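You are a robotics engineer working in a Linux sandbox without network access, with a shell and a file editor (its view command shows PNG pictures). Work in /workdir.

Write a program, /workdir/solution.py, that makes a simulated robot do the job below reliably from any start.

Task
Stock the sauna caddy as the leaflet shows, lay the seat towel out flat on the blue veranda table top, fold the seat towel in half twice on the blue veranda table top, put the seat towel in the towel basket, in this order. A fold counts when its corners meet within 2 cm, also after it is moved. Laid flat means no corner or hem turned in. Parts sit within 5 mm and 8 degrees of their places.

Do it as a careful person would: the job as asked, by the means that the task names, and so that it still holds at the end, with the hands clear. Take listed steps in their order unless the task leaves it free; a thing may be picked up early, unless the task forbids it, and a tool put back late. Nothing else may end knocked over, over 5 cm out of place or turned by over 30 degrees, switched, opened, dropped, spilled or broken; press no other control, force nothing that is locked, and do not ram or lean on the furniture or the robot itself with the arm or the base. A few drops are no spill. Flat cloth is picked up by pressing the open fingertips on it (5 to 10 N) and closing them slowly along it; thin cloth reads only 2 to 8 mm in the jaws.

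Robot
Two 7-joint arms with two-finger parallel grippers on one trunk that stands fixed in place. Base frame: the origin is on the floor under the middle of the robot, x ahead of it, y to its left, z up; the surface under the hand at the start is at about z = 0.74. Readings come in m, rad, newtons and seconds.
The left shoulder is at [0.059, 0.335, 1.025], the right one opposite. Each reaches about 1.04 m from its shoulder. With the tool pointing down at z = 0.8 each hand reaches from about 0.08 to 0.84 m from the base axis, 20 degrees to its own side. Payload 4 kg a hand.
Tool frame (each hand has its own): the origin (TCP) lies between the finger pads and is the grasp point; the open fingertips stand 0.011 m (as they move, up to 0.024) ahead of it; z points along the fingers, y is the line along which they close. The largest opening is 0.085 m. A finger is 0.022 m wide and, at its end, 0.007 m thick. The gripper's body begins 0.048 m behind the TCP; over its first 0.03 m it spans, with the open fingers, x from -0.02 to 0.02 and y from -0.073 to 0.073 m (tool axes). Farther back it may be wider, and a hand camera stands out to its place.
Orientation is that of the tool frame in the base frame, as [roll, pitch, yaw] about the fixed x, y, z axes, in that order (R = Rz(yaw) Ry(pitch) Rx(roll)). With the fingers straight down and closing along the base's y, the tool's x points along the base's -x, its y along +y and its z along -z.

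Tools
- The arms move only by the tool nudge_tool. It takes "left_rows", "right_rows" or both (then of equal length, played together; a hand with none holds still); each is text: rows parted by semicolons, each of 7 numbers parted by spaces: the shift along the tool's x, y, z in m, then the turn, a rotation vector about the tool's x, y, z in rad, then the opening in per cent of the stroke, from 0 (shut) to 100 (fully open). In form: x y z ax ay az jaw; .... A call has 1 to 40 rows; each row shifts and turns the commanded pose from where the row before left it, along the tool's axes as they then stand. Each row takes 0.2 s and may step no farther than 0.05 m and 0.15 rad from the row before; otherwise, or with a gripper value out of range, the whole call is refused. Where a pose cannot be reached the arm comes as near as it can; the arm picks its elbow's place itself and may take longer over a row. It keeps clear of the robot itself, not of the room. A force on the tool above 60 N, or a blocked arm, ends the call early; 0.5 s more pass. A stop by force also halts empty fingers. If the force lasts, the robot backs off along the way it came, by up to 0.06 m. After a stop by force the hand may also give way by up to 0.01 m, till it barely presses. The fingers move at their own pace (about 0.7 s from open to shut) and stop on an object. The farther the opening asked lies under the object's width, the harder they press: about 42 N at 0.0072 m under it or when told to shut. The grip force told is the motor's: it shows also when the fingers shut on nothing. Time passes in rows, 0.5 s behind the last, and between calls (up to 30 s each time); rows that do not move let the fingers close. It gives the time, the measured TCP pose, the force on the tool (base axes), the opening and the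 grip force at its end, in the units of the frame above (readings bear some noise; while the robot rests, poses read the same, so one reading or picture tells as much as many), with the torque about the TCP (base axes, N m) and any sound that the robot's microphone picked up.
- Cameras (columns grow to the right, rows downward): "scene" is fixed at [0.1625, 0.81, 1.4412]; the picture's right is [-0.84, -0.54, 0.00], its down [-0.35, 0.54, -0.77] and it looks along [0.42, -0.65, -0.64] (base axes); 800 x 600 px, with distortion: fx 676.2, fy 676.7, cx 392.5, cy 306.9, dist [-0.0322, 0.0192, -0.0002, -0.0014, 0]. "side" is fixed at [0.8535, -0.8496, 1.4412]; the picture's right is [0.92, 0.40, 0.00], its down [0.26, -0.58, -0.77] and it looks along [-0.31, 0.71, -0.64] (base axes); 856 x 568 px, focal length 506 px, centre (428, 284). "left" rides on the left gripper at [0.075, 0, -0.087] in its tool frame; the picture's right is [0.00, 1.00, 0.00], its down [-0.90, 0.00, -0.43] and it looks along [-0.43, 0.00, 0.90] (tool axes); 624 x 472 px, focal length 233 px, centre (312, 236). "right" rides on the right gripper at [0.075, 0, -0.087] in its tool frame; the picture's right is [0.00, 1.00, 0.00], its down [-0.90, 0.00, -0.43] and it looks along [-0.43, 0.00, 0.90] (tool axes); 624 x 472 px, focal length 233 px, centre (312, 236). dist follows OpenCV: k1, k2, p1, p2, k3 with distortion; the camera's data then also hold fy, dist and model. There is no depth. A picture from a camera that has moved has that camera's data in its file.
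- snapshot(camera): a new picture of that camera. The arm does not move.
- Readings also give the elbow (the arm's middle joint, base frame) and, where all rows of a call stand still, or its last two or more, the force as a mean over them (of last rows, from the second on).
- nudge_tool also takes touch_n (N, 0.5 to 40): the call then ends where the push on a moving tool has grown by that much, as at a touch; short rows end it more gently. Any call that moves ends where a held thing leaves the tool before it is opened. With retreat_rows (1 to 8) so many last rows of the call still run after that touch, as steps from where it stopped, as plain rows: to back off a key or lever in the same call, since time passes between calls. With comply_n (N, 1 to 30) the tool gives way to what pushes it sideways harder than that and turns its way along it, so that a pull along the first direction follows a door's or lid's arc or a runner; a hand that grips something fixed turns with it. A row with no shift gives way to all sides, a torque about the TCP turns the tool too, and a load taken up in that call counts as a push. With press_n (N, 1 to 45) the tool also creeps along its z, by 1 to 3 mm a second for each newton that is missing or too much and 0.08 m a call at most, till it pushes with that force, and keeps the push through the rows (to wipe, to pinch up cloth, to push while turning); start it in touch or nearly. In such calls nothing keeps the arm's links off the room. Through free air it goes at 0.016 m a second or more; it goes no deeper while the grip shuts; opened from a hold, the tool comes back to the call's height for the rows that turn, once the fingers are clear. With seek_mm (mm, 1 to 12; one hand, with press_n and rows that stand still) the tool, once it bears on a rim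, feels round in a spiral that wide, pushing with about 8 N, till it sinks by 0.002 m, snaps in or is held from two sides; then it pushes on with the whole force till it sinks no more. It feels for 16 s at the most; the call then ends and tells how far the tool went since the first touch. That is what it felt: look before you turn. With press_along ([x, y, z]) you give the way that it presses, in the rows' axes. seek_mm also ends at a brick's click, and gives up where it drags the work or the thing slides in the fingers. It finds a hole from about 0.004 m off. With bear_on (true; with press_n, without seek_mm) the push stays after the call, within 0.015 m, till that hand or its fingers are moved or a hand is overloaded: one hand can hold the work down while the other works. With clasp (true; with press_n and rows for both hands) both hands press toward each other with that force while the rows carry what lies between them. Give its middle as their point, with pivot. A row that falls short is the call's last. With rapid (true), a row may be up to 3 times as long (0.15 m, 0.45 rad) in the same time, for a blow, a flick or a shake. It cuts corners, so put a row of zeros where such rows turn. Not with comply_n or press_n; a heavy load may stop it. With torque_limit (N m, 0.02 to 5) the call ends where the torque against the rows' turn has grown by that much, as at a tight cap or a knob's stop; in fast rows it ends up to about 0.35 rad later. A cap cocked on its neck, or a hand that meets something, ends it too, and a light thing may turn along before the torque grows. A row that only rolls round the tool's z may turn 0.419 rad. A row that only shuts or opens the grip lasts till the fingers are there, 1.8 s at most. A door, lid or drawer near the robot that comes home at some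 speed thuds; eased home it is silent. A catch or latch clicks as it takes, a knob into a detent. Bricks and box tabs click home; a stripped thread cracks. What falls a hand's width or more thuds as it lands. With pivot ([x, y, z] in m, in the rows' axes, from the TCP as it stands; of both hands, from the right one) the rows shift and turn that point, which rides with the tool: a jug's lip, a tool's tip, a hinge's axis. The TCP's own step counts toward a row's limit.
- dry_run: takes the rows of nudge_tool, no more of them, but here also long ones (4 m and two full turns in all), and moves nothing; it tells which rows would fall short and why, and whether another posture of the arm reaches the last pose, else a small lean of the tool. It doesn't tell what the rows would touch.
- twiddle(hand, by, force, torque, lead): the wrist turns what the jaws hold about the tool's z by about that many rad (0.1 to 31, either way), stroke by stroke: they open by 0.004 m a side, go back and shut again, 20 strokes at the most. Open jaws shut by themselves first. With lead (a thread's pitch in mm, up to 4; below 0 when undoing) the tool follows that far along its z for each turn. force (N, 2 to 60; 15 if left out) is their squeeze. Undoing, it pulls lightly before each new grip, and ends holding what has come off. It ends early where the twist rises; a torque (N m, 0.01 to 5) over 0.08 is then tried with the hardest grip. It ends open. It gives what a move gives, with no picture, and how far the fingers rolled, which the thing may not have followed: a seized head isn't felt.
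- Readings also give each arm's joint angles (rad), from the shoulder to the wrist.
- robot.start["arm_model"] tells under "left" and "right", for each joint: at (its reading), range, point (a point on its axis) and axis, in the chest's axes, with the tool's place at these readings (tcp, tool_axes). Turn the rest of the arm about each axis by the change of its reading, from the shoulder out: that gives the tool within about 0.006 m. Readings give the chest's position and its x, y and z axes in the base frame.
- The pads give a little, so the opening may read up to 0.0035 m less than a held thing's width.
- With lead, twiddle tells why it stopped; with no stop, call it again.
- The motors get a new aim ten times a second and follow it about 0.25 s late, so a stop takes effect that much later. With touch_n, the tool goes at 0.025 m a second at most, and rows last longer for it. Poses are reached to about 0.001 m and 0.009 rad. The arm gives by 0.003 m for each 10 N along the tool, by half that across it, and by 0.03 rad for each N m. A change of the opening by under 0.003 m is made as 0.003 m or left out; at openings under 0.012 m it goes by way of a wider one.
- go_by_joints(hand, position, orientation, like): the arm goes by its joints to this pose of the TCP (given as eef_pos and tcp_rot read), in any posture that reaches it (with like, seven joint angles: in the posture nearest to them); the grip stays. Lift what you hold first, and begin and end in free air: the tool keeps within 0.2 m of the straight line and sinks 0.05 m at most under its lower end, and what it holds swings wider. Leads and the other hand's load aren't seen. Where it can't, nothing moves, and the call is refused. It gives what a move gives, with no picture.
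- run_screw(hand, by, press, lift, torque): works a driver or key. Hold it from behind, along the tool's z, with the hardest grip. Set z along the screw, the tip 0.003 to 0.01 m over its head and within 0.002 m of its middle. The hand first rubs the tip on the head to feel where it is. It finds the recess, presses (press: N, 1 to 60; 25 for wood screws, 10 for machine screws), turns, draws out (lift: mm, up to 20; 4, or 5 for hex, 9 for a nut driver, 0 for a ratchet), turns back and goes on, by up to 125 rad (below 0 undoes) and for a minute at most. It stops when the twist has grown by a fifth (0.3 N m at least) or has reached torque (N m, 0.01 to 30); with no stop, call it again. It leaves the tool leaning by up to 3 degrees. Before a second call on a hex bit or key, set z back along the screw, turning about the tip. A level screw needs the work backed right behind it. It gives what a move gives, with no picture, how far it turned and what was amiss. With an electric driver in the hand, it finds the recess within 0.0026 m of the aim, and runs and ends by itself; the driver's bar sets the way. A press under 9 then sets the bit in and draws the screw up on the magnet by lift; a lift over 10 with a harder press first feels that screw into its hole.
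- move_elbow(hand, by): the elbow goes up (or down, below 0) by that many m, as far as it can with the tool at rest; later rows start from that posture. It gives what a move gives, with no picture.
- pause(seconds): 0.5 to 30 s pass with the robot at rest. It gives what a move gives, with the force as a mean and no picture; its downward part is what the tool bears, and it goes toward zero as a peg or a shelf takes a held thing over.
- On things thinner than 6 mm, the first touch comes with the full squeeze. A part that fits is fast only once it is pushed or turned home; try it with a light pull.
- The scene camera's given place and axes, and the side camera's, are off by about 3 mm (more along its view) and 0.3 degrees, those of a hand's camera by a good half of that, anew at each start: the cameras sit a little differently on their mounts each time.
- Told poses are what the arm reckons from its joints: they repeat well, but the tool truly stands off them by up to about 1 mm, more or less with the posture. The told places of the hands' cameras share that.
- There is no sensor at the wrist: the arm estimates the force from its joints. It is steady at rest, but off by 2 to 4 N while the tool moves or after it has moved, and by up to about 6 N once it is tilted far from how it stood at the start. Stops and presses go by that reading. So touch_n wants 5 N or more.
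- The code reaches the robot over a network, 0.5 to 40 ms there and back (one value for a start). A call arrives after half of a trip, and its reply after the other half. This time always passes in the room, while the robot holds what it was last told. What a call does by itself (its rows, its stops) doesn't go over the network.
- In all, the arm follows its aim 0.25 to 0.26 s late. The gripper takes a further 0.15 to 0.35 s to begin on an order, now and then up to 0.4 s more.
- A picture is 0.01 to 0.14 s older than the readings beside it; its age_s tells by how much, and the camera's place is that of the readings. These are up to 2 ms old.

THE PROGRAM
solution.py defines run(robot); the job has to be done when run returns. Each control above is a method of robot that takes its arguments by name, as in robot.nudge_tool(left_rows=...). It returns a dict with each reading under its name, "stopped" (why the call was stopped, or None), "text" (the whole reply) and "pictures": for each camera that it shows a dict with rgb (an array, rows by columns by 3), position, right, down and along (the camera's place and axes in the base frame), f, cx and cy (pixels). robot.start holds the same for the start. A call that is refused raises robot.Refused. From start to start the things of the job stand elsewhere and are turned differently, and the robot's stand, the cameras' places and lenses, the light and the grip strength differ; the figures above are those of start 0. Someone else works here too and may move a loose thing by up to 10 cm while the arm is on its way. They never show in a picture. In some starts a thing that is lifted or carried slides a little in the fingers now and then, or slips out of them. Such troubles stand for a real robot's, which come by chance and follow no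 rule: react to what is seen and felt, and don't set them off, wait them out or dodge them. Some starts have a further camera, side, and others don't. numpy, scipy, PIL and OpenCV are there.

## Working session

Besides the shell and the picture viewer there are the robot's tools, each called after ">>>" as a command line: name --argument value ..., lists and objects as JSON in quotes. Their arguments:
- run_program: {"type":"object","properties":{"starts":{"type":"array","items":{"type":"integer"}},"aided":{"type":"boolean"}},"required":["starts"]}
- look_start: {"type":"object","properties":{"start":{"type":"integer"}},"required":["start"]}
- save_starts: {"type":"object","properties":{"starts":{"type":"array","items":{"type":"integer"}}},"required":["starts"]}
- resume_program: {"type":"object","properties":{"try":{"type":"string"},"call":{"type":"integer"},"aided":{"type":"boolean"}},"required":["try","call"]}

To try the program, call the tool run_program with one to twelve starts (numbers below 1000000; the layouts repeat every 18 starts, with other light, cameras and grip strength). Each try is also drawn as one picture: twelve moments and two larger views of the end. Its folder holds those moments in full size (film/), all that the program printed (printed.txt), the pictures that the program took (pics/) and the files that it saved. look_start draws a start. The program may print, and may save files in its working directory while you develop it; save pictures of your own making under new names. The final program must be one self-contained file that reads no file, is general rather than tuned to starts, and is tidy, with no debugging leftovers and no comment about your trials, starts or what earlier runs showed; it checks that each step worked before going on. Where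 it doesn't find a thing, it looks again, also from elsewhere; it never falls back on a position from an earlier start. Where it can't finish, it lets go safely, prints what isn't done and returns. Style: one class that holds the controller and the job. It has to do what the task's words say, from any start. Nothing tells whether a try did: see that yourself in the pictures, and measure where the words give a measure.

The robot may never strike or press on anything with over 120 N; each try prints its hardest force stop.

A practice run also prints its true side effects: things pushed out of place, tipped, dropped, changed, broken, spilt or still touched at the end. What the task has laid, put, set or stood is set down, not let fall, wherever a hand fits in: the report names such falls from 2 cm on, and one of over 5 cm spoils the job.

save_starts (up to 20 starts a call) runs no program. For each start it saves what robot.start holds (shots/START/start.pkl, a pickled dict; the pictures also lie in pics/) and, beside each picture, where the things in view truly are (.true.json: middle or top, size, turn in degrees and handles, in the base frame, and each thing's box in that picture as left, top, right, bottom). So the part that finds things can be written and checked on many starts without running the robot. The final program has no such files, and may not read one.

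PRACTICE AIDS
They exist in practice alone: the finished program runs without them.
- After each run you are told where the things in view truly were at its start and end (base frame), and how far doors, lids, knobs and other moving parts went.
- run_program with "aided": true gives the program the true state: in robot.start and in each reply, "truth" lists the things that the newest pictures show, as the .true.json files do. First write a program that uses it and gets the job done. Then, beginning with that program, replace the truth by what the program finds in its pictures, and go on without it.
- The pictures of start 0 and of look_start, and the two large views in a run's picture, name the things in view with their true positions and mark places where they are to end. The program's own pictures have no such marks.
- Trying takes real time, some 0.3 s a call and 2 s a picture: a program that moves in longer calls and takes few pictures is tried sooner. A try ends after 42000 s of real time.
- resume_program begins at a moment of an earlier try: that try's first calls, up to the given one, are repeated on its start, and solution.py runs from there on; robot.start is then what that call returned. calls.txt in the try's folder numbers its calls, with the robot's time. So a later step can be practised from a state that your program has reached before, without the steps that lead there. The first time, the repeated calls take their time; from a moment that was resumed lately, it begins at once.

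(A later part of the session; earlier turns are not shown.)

View /workdir/v/a.png

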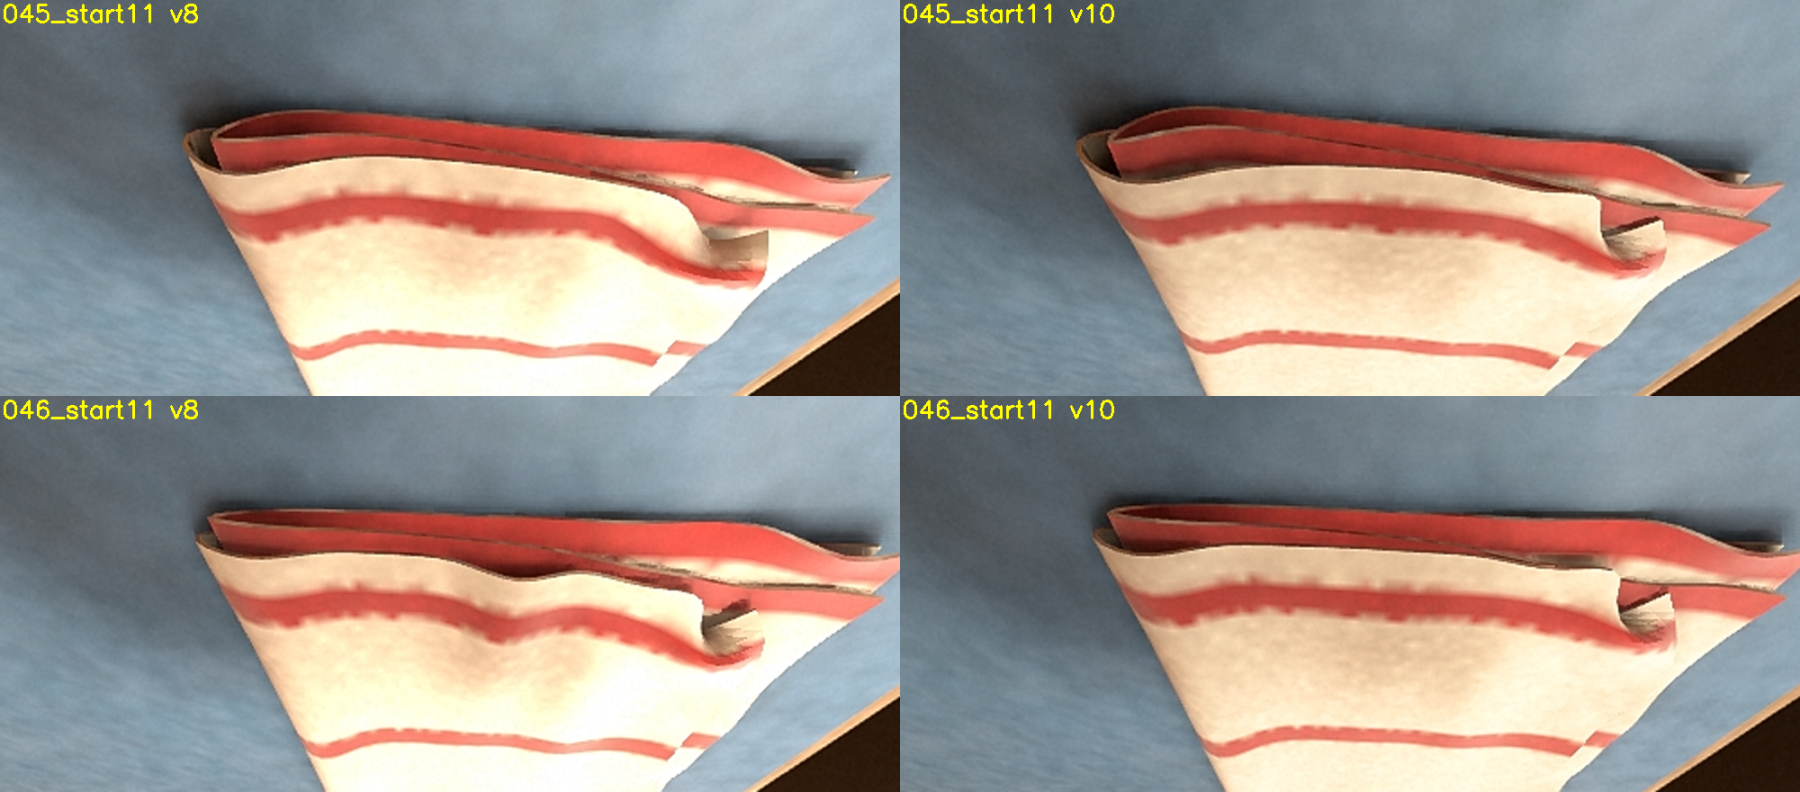

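```bash
cd /workdir; ls dev; wc -l dev/core.py
```

```text
__pycache__
air.py
core.py
core_012.py
core_032.py
core_037.py
core_040.py
corn.py
count.txt
crop.py
devjob.py
ex.py
fake.py
geo.py
ir1.py
ir10.py
ir11.py
ir12.py
ir13.py
ir14.py
ir2.py
ir3.py
ir4.py
ir5.py
ir6.py
ir7.py
ir8.py
ir9.py
lg.py
lib0.py
mont.py
rd.py
res.py
rounds.py
sidev.py
t1.py
t10.py
t11.py
t12.py
t13.py
t14.py
t15.py
t16.py
t17.py
t18.py
t2.py
t3.py
t4.py
t5.py
t6.py
t7.py
t8.py
t9.py
top.py
tw1.py
tw2.py
tw3.py
zoom.py
1446 dev/core.py
```

```bash
cd /workdir; sed -n 1,480p dev/core.py
```

```text
"""Stock the sauna caddy, then spread the seat towel, fold it twice and put it in its basket."""
from collections import namedtuple
from itertools import product

import cv2
import numpy as np
from scipy.optimize import least_squares
from scipy.spatial.distance import cdist
from scipy.spatial.transform import Rotation

TABLE = 0.74
STROKE = 0.085
UP = np.array([0.0, 0.0, 1.0])
SIDE = {"left": 1.0, "right": -1.0}
OTHER = {"left": "right", "right": "left"}
SHOULDER = {"left": np.array([0.06, 0.335, 1.025]), "right": np.array([0.06, -0.335, 1.025])}
UPPER_ARM, FOREARM = 0.421, 0.314
POSTURE = [-0.2, 0.35, -0.5, 1.45, 0.2, 1.4, 2.4]

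# A hand's pose. At yaw 0 the fingers close along y and the camera is on the robot's side;
# pitch leans the fingers away from the camera, roll leans them to the left.
Pose = namedtuple("Pose", "x y z yaw pitch roll gap", defaults=(0.0, 0.0, STROKE))

# Where both hands hold the towel: their middle, the fingertips' height over the table, the direction
# from the right hand to the left one, their distance, and how far the fingers lean forward across that line.
Hold = namedtuple("Hold", "x y lift angle span tilt", defaults=(0.0,))

# A round part: its outline as (radius, height) from the foot up, the colour of each stretch of the
# outline and of the top, the height of the fingertips on it, and its hole in the caddy's axes.
Part = namedtuple("Part", "name outline colours tips hole")
CAN = ((0.024, 0), (0.0265, 0.004), (0.0265, 0.083), (0.024, 0.092))
BOTTLE = ((0.017, 0), (0.017, 0.033), (0.017, 0.055), (0.017, 0.063), (0.0105, 0.074), (0.0115, 0.077), (0.0115, 0.09))
POT = ((0.0205, 0), (0.0205, 0.04), (0.021, 0.041), (0.021, 0.052))
SOAP = ((0.022, 0), (0.023, 0.002), (0.023, 0.034), (0.0215, 0.036))
BRUSH = ((0.0225, 0), (0.0225, 0.015), (0.024, 0.017), (0.024, 0.03), (0.011, 0.037), (0.011, 0.052),
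         (0.0155, 0.054), (0.0155, 0.062), (0.012, 0.066))
PARTS = (  # in the leaflet's order
    Part("first can", CAN, (None, "red", None, "metal"), 0.05, (-0.035, 0.12)),
    Part("second can", CAN, (None, "red", None, "metal"), 0.05, (0.035, 0.12)),
    Part("green bottle", BOTTLE, ("green", None, "green", "green", None, "black", "black"), 0.036, (0.035, 0.043)),
    Part("brown bottle", BOTTLE, ("brown", None, "brown", "brown", None, "black", "black"), 0.036, (-0.035, 0.043)),
    Part("balm pot", POT, ("white", None, "blue", "blue"), 0.026, (0.035, -0.034)),
    Part("grey bottle", BOTTLE, ("grey", None, "grey", "grey", None, "black", "black"), 0.036, (-0.035, -0.034)),
    Part("soap", SOAP, (None, "yellow", None, "yellow"), 0.0215, (-0.035, -0.111)),
    Part("brush", BRUSH, (None,) + ("wood",) * 8, 0.0215, (0.035, -0.111)),
)
CADDY_SIZE = (0.144, 0.32)
CADDY_TOP = TABLE + 0.022
CADDY_FLOOR = TABLE + 0.008
HOLE_PLAY = 0.0015
TALLEST = TABLE + 0.1
LEAFLET = (0.181, 0.42, 0.265)  # depth, width and height of the leaning sheet
BASKET = (0.275, 0.225, 0.04)
TABLE_DEPTH = 0.69
TOWEL = (0.43, 0.33)
STRIPE_PITCH = 0.068
CELL = 0.0015  # the grain of the towel's maps
SQUARE = np.array([(-0.5, -0.5), (0.5, -0.5), (0.5, 0.5), (-0.5, 0.5)])

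# Cloth as seen from above: its outline (counter-clockwise) and area, a map of its red stripes with the
# place of that map's first cell, and whether the picture's border cuts it.
Cloth = namedtuple("Cloth", "outline area origin red cut")

# A hem as a polyline with the cloth on its left, the length of cloth that hangs from it, and how whole it looks.
Hem = namedtuple("Hem", "line drop merit")

# Colours as the middle and the spread of log(red / green), log(blue / green) and log(brightness).
COLOURS = {
    "table": ((-0.42, 0.26, -0.7), (0.14, 0.09, 0.6)), "black": ((0.06, -0.03, -1.45), (0.14, 0.12, 0.4)),
    "blue": ((-0.42, 0.41, -0.22), (0.15, 0.09, 0.25)), "brown": ((0.37, -0.28, -1.2), (0.14, 0.2, 0.4)),
    "green": ((-0.53, -0.42, -1.1), (0.16, 0.18, 0.45)), "grey": ((-0.02, 0.03, -0.8), (0.09, 0.08, 0.35)),
    "metal": ((0.32, -0.3, -0.55), (0.18, 0.24, 0.35)), "red": ((1.1, 0.27, -0.7), (0.35, 0.16, 0.4)),
    "white": ((0.02, -0.03, -0.45), (0.08, 0.08, 0.45)), "wood": ((0.33, -0.5, -0.3), (0.08, 0.11, 0.4)),
    "yellow": ((0.07, -0.52, -0.2), (0.09, 0.2, 0.3)),
}


def spin(angle):
    """The matrix that turns plane vectors by an angle."""
    c, s = np.cos(angle), np.sin(angle)
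    return np.array([[c, -s], [s, c]])


def heading(angle):
    return np.stack([np.cos(angle), np.sin(angle)], -1)


def bearing(vector):
    return np.arctan2(vector[1], vector[0])


def wrap(angle):
    return (angle + np.pi) % (2 * np.pi) - np.pi


def unit(vectors):
    return vectors / np.maximum(np.linalg.norm(vectors, axis=-1, keepdims=True), 1e-12)


def raised(points, z):
    """Plane points as space points at a height."""
    points = np.asarray(points, float)
    return np.concatenate([points, np.broadcast_to(z, points.shape[:-1])[..., None]], -1)


def tool_axes(pose):
    return Rotation.from_euler("ZYX", [pose.yaw, -pose.pitch, pose.roll]).as_matrix() * [-1, 1, -1]


def tip_reach(gap):
    """How far the fingertips stand ahead of the grasp point."""
    return np.sqrt(0.057 ** 2 - (max(gap, 0.0) / 2 - 0.005) ** 2) - 0.0325


def hand_boxes(gap):
    """The hand as boxes (low corner, high corner) in the tool's axes; the first six are the fingers."""
    tip, half = tip_reach(gap), max(gap, 0.0) / 2
    finger = [((-0.011, half, tip - 0.042), (0.011, half + 0.015, tip)),
              ((-0.02, half + 0.004, tip - 0.062), (0.02, half + 0.034, tip - 0.04)),
              ((-0.02, 0.0, -0.1), (0.02, 0.058 + half / 3, -0.048))]
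    mirrored = [((a[0], -b[1], a[2]), (b[0], -a[1], b[2])) for a, b in finger]
    body = [((-0.058, -0.025, -0.12), (0.0, 0.025, -0.079)), ((-0.04, -0.04, -0.2), (0.04, 0.04, -0.098)),
            ((0.066, -0.016, -0.115), (0.102, 0.016, -0.079)), ((0.0, -0.047, -0.175), (0.082, 0.047, -0.132))]
    return np.array(finger + mirrored + body)


def box_points(boxes, spacing):
    """Points that fill boxes, corners included."""
    clouds = []
    for low, high in boxes:
        ticks = [np.linspace(a, b, 2 + int((b - a) / spacing)) for a, b in zip(low, high)]
        clouds.append(np.stack(np.meshgrid(*ticks), -1).reshape(-1, 3))
    return np.vstack(clouds)


def radius(part):
    return max(r for r, _ in part.outline)


def height(part):
    return part.outline[-1][1]


def project(view, points):
    """Pixels (column, row) of space points."""
    local = (points - view["origin"]) @ view["axes"].T
    return view["centre"] + view["f"] * local[..., :2] / np.maximum(local[..., 2:], 1e-3)


def on_plane(view, pixels, z):
    """Where the sight lines through pixels meet a level plane."""
    rays = raised((np.asarray(pixels, float) - view["centre"]) / view["f"], 1.0) @ view["axes"]
    return (view["origin"] + rays * (z - view["origin"][2]) / rays[..., 2:])[..., :2]


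def sample(image, pixels):
    """An image's values at pixels; zero outside it."""
    flat = np.ascontiguousarray(pixels, np.float32).reshape(-1, 2)
    rows = -(-len(flat) // 1024)
    grid = np.resize(flat, (rows, 1024, 2))
    values = cv2.remap(image, grid, None, cv2.INTER_LINEAR, borderMode=cv2.BORDER_CONSTANT)
    return values.reshape(rows * 1024, -1)[:len(flat)].reshape(pixels.shape[:-1] + image.shape[2:])


def plane_grid(low, high, cell):
    """Plane points whose first index runs along x and whose second along y."""
    return np.stack(np.meshgrid(np.arange(low[0], high[0], cell), np.arange(low[1], high[1], cell), indexing="ij"), -1)


def remounted(view, mount):
    """The view with its camera shifted and turned on its mount."""
    told_origin, told_axes = view["told"]
    return dict(view, origin=told_origin + mount[:3] @ told_axes,
                axes=Rotation.from_rotvec(mount[3:]).as_matrix() @ told_axes)


def image_normals(view, points, tangents):
    """Pixels of points on an edge, and the edge's normals in the picture."""
    pixels = project(view, points)
    along = unit(project(view, points + 1e-4 * tangents) - pixels)
    return pixels, along[:, ::-1] * [-1, 1]


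def caddy_edges():
    """Points on the edges of the caddy's top, and tangents that have the wood on their left."""
    points, tangents = [], []
    corners = np.array([(-1, -1), (1, -1), (1, 1), (-1, 1)]) * CADDY_SIZE / 2
    for a, b in zip(corners, np.roll(corners, -1, 0)):
        shares = np.linspace(0.04, 0.96, int(np.linalg.norm(b - a) / 0.008))[:, None]
        points.append(a + shares * (b - a))
        tangents.append(unit(b - a) + 0 * shares)
    angles = np.linspace(0, 2 * np.pi, 24, endpoint=False)
    for part in PARTS:
        points.append(part.hole + (radius(part) + HOLE_PLAY) * heading(angles))
        tangents.append(heading(angles - np.pi / 2))
    return np.vstack(points), np.vstack(tangents)


def placed(frame, points):
    """Points given in the axes of a frame (x, y, yaw), in the base frame."""
    return frame[:2] + np.asarray(points) @ spin(frame[2]).T


def within(frame, points):
    """Points of the base frame in the axes of a frame."""
    return (np.asarray(points) - frame[:2]) @ spin(frame[2])


def part_contour(part, foot, axis, eye):
    """The edges of a part that show from an eye point: points and tangents."""
    r, h = np.array(part.outline).T
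    toward = eye - foot
    across = toward - axis * (toward @ axis)
    u = unit(across + 1e-9 * np.cross(axis, [0.3, 0.5, 0.8]))
    v = np.cross(axis, u)
    points, tangents = [], []
    angles = np.linspace(0, 2 * np.pi, 40, endpoint=False)[:, None]
    ring, round_ring = np.cos(angles) * u + np.sin(angles) * v, np.cos(angles) * v - np.sin(angles) * u
    slopes = np.arctan2(np.diff(r), np.diff(h))
    for i in range(len(r)):
        if i in (0, len(r) - 1) or slopes[i - 1] - slopes[i] > 0.2:
            points.append(foot + h[i] * axis + r[i] * ring)
            tangents.append(round_ring)
    for i in np.flatnonzero((np.abs(slopes) < 0.05) & (np.diff(h) > 0.005)):
        if np.linalg.norm(across) > r[i]:
            graze = np.arccos(r[i] / np.linalg.norm(across))
            levels = np.arange(h[i] + 0.002, h[i + 1], 0.004)[:, None]
            for angle in (graze, -graze):
                points.append(foot + levels * axis + r[i] * (np.cos(angle) * u + np.sin(angle) * v))
                tangents.append(axis + 0 * levels)
    points, tangents = np.vstack(points), np.vstack(tangents)
    sight = points[:, None] - foot + np.linspace(0.001, 0.1, 50)[:, None] * unit(eye - points)[:, None]
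    level = sight @ axis
    spread = np.linalg.norm(sight - level[..., None] * axis, axis=-1)
    shown = ~np.any(spread < np.interp(level, h, r, left=0, right=0) - 0.0004, axis=1)
    return points[shown], tangents[shown]


def likeness(view, colour):
    """How much each pixel looks like a colour rather than like the table or anything else (0 to 1)."""
    def density(name):
        middle, spread = np.float32(COLOURS[name])
        return np.exp(-0.5 * np.sum(((view["tint"] - middle) / spread) ** 2, axis=-1))

    if colour not in view:
        view[colour] = density(colour) / (density(colour) + (colour != "table") * density("table") + 0.05)
    return view[colour]


def part_skin(part):
    """Spots on a part: colour, radius, angle from the viewer's side, height, outward and upward normal."""
    spots = [(part.colours[-1], 0.65 * part.outline[-1][0], angle, height(part), 0.0, 1.0) for angle in range(6)]
    for (r0, h0), (r1, h1), colour in zip(part.outline, part.outline[1:], part.colours):
        length = np.hypot(r1 - r0, h1 - h0)
        for share in ((0.5,) if length < 0.02 else (0.2, 0.5, 0.8)) if colour else ():
            spots += [(colour, r0 + share * (r1 - r0), angle, h0 + share * (h1 - h0), (h1 - h0) / length, (r0 - r1) / length)
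                      for angle in (-0.8, 0.0, 0.8)]
    return spots


def colour_match(views, part, feet):
    """How well the pictures show a part's colours where it would stand on each of the feet (0 to 1)."""
    total, weights = 0.0, 0.0
    for view in views:
        toward = view["origin"] - feet
        azimuth, toward = np.arctan2(toward[..., 1], toward[..., 0]), unit(toward)
        for colour, r, angle, h, outward, upward in part_skin(part):
            out = heading(azimuth + angle)
            pixels = project(view, feet + raised(r * out, h))
            facing = np.maximum(np.sum(raised(outward * out, upward) * toward, axis=-1) - 0.15, 0)
            weight = facing * sample(view["free"], pixels) * (0.3 if colour in ("black", "metal") else 1.0)
            weight = weight * (sample(view["rgb"], pixels).min(-1) < 0.8)  # glare tells nothing
            total, weights = total + weight * sample(likeness(view, colour), pixels), weights + weight
    return (total + 0.3) / (weights + 1.0)


def ring_match(views, part, grid, cell):
    """How well the pictures show a part's top and widest rim as circles round each point of a grid."""
    total, weights = 0.0, 0.0
    for r, h in {part.outline[-1], max(part.outline)}:
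        patch = plane_grid((-20 * cell,) * 2, (20.5 * cell,) * 2, cell)
        ring = np.exp(-0.5 * ((np.linalg.norm(patch, axis=-1) - r) / (0.6 * cell)) ** 2)
        ring, double = np.float32(ring / ring.sum()), np.float32(2 * np.arctan2(patch[..., 1], patch[..., 0]))
        for view in views:
            pixels = project(view, raised(grid, TABLE + h))
            gx, gy = np.gradient(sample(view["soft"], pixels), axis=(0, 1))
            free = sample(view["free"], pixels)
            scale = free / (np.sum(gx * gx + gy * gy, axis=-1) + 0.03 ** 2)
            total = total + (cv2.filter2D(scale * np.sum(gx * gx - gy * gy, axis=-1), -1, ring * np.cos(double))
                             + cv2.filter2D(scale * np.sum(2 * gx * gy, axis=-1), -1, ring * np.sin(double)))
            weights = weights + cv2.filter2D(free, -1, ring)
    return total / (weights + 1.0)


def peaks(image, count, spacing):
    """Indices of an image's highest local maxima."""
    image = np.float32(image)
    found = np.argwhere(image == cv2.dilate(image, np.ones((2 * spacing + 1,) * 2, np.uint8)))
    return tuple(found[np.argsort(-image[tuple(found.T)])[:count]].T)


def edge_support(view, points, tangents, shifts):
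    """How much of an outline, moved by each of the shifts, lies on the picture's edges, and how much is in view."""
    _, normals = image_normals(view, points, tangents)
    pixels = project(view, points + shifts[:, None])
    gx, gy = sample(view["gx"], pixels), sample(view["gy"], pixels)
    across = np.linalg.norm(gx * normals[:, :1] + gy * normals[:, 1:], axis=-1)
    along = np.linalg.norm(gx * normals[:, 1:] - gy * normals[:, :1], axis=-1)
    strength = np.maximum(across - along, 0)
    free = sample(view["free"], pixels)
    return np.mean(free * strength / (strength + 0.04), axis=1), free.mean(1)


def locate_part(views, part, foot, span):
    """Lay an upright part's outline on the pictures' edges, up to a span from a foot. Returns foot and support."""
    for reach, cell in ((span, max(span / 12, 0.001)), (max(span / 10, 0.001), 0.00025)):
        shifts = raised(plane_grid((-reach, -reach), (reach + cell / 2,) * 2, cell).reshape(-1, 2), 0.0)
        on_edges, in_view = np.sum([edge_support(view, *part_contour(part, foot, UP, view["origin"]), shifts)
                                    for view in views], axis=0)
        support = on_edges / np.maximum(in_view, 0.4 * len(views))
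        foot = foot + shifts[np.argmax(support)]
    return foot, support.max()


def rim(corners, count):
    """Points along a flat outline's sides, away from its corners, and directions that lead inward."""
    points, inward = [], []
    for a, b, c in zip(corners, np.roll(corners, -1, 0), np.roll(corners, -2, 0)):
        shares = np.linspace(0.12, 0.88, count)[:, None]
        points.append(a + shares * (b - a))
        inward.append(unit(c - b) + 0 * shares)
    return np.vstack(points), np.vstack(inward)


def fit_outline(views, shade, corners, low, high):
    """The frame (x, y, yaw) between two bounds in which a light rectangle stands out best, and how well."""
    points, inward = rim(np.array(corners), 6)
    images = [shade(view["soft"]) for view in views]
    for cell in (0.012, 0.004, 0.0015):
        shifts = raised(plane_grid(low, high, cell).reshape(-1, 1, 2), 0.0)
        best = (-1.0, None)
        for yaw in np.arange(low[2], high[2], 5 * cell):
            turn = Rotation.from_rotvec(yaw * UP).as_matrix()
            total, weights = 0.0, 0.0
            for view, image in zip(views, images):
                inner, outer = (project(view, shifts + (points + way * (cell + 0.001) * inward) @ turn.T) for way in (1, -1))
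                free = sample(view["free"], inner) * sample(view["free"], outer)
                total = total + np.sum(free * np.tanh(10 * (sample(image, inner) - sample(image, outer))), axis=1)
                weights = weights + free.sum(1)
            merit = total / (weights + 3.0 * len(views))
            if merit.max() > best[0]:
                best = merit.max(), np.r_[shifts[np.argmax(merit), 0, :2], yaw]
        low, high = (best[1] + way * cell * np.array([1.2, 1.2, 6]) for way in (-1, 1))
    return best[1], best[0]


def find_leaflet(views):
    depth, width, top = LEAFLET
    corners = [(0, -width / 2, TABLE), (depth, -width / 2, TABLE + top), (depth, width / 2, TABLE + top), (0, width / 2, TABLE)]
    return fit_outline(views, lambda soft: soft.min(-1), corners, (0.5, -0.1, -0.4), (0.95, 0.7, 0.4))


def find_basket(views, low=(0.3, -0.65, -0.8), high=(0.8, -0.1, 0.8)):
    corners = np.array([(-0.5, -0.5, 1), (0.5, -0.5, 1), (0.5, 0.5, 1), (-0.5, 0.5, 1)]) * BASKET + TABLE * UP
    return fit_outline(views, lambda soft: soft[..., 0] - 0.5 * soft[..., 2], corners, low, high)


def warmth(view, grid, z=TABLE + 0.003):
    """For the points of a level grid: log(red / blue), log(red / green), red, and whether they are in view."""
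    pixels = project(view, raised(grid, z))
    red, green, blue = np.moveaxis(np.log(sample(view["rgb"], pixels) + 0.02), -1, 0)
    return cv2.GaussianBlur(red - blue, (0, 0), 0.8), red - green, np.exp(red), sample(view["free"], pixels) > 0.5


def table_front(view):
    """The x of the table's front edge, or None if too little of it shows."""
    grid = plane_grid((0.1, -0.4), (0.7, 0.4), 0.003)
    warm, _, _, shown = warmth(view, grid)
    blue = cv2.morphologyEx(np.uint8(shown & (warm < np.percentile(warm[shown], 8) + 0.3)), cv2.MORPH_OPEN, np.ones((9, 9)))
    first = blue.argmax(0)
    edge = grid[first[(first > 3) & shown[first - 3, np.arange(len(first))]], 0, 0]
    return np.percentile(edge, 30) if len(edge) > 40 else None


def map_cloth(view, grid, clear):
    """The largest red-striped thing that lies on the clear part of the blue table, or None."""
    warm, redness, light, shown = warmth(view, grid)
    clear = clear & shown
    table = np.percentile(warm[clear], 20) if clear.any() else 0.0
    other = clear & (warm > table + 0.35)
    if other.sum() < 3000:
        return None
    lit = light > 0.38 * np.percentile(light[other], 95)  # the table is warm too where it lies in deep shadow
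    mask = np.uint8(clear & lit & (warm > 0.4 * table + 0.6 * np.median(warm[other & lit])))
    mask = cv2.morphologyEx(cv2.morphologyEx(mask, cv2.MORPH_CLOSE, np.ones((3, 3))), cv2.MORPH_OPEN, np.ones((2, 2)))
    stripes = redness > np.median(redness[other & lit]) + 0.35
    contours = cv2.findContours(mask, cv2.RETR_EXTERNAL, cv2.CHAIN_APPROX_NONE)[0]
    for contour in sorted(contours, key=cv2.contourArea, reverse=True)[:3]:
        mask = cv2.drawContours(np.zeros_like(mask), [contour], 0, 1, cv2.FILLED)
        if np.sum(mask & stripes) > 100:
            return Cloth(grid[0, 0] + contour[:, 0, ::-1] * CELL, mask.sum() * CELL ** 2, grid[0, 0],
                         np.float32(mask & stripes), np.any(cv2.dilate(mask, np.ones((7, 7))) & ~shown))
    return None


def spaced(outline, step):
    """A closed outline's points at equal steps."""
    closed = np.vstack([outline, outline[:1]])
    way = np.r_[0, np.cumsum(np.linalg.norm(np.diff(closed, axis=0), axis=1))]
    ticks = np.arange(0, way[-1], step)
    return np.stack([np.interp(ticks, way, column) for column in closed.T], -1)


def vertices(outline, play):
    """The corners of the polygon that follows an outline within some play."""
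    return cv2.approxPolyDP(np.float32(outline), play, True)[:, 0].astype(float)


def leftward(vector):
    return unit(vector)[..., ::-1] * [-1, 1]


def red_along(cloth, line, depths):
    """For points along a polyline with the cloth on its left: whether red lies at any of some depths inside."""
    length = np.linalg.norm(np.diff(line, axis=0), axis=1).sum()
    probes = spaced(line, 0.002)[:int(length / 0.002) + 1, None] + np.array(depths)[:, None] * leftward(line[-1] - line[0])
    return sample(cloth.red, ((probes - cloth.origin) / CELL)[..., ::-1]).max(1) > 0.5


def leg(cloth, point, reach):
    """The way from a point of the outline to the one that lies a reach farther along it (or back, below 0)."""
    onward = np.roll(cloth.outline, -np.linalg.norm(cloth.outline - point, axis=1).argmin(), 0)[::int(np.sign(reach))]
    return onward[np.argmax(np.linalg.norm(onward - point, axis=1) > abs(reach))] - point


def bluntness(cloth, point, reaches):
    """How far the outline is from a square corner with straight legs at a point (rad)."""
    ahead, behind = (np.array([bearing(leg(cloth, point, way * reach)) for reach in reaches]) for way in (1, -1))
    return np.abs(wrap(behind[:, None] - ahead - np.pi / 2)).max()


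def find_hems(cloth):
    """Stretches of the outline that look like hems; the stripes run along the short hems and across the long ones."""
    corners = vertices(cloth.outline, 0.003)
    blunt = np.array([min(bluntness(cloth, corner, (0.025, 0.06)), 1.0) for corner in corners])
    hems = []
    for first in range(len(corners)):
        for count in range(2, min(len(corners), 10) + 1):
            chosen = (first + np.arange(count)) % len(corners)
            line = corners[chosen]
            chord = np.linalg.norm(line[-1] - line[0])
            if not 0.235 < chord < TOWEL[0] + 0.025 or np.any(unit(np.diff(line, axis=0)) @ unit(line[-1] - line[0]) < 0.7):
                continue
            flaws = 0.15 * blunt[chosen[[0, -1]]].sum() + 2 * np.abs((line - line[0]) @ leftward(line[-1] - line[0])).max()
            lined = red_along(cloth, line, np.arange(0.001, 0.022, 0.002)).mean()
            crossings = 0.002 * np.diff(np.flatnonzero(np.diff(np.int8(red_along(cloth, line, (0.012, 0.014)))) > 0))
            if lined > 0.8 and chord < TOWEL[1] + 0.025:
                hems.append(Hem(line, TOWEL[0], chord / TOWEL[1] - flaws - (1 - lined)))
            elif chord > 0.8 * TOWEL[0] and np.sum(np.abs(crossings - STRIPE_PITCH) < 0.007) >= 4:
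                hems.append(Hem(line, TOWEL[1], chord / TOWEL[0] - flaws))
    return hems


def find_corners(cloth):
    """Places where the outline shows one of the towel's own corners, and the way from each into the cloth."""
    found = []
    for point in vertices(cloth.outline, 0.003):
        ahead, behind = leg(cloth, point, 0.035), leg(cloth, point, -0.035)
        lined = [red_along(cloth, point + np.array(line), np.arange(0.001, 0.022, 0.002)).mean()
                 for line in ((0.15 * ahead, ahead), (behind, 0.15 * behind))]
        if bluntness(cloth, point, (0.018, 0.035)) < 0.45 and max(lined) > 0.85 and min(lined) < 0.7:
            found.append((point, unit(unit(ahead) + unit(behind))))
    return found


def find_tip(cloth, direction):
    """The outline's farthest point in a direction, and the way from there into the cloth."""
    tip = cloth.outline[np.argmax(cloth.outline @ direction)]
    ahead, behind = bearing(leg(cloth, tip, 0.035)), bearing(leg(cloth, tip, -0.035))
    return tip, heading(ahead + (behind - ahead) % (2 * np.pi) / 2)
```

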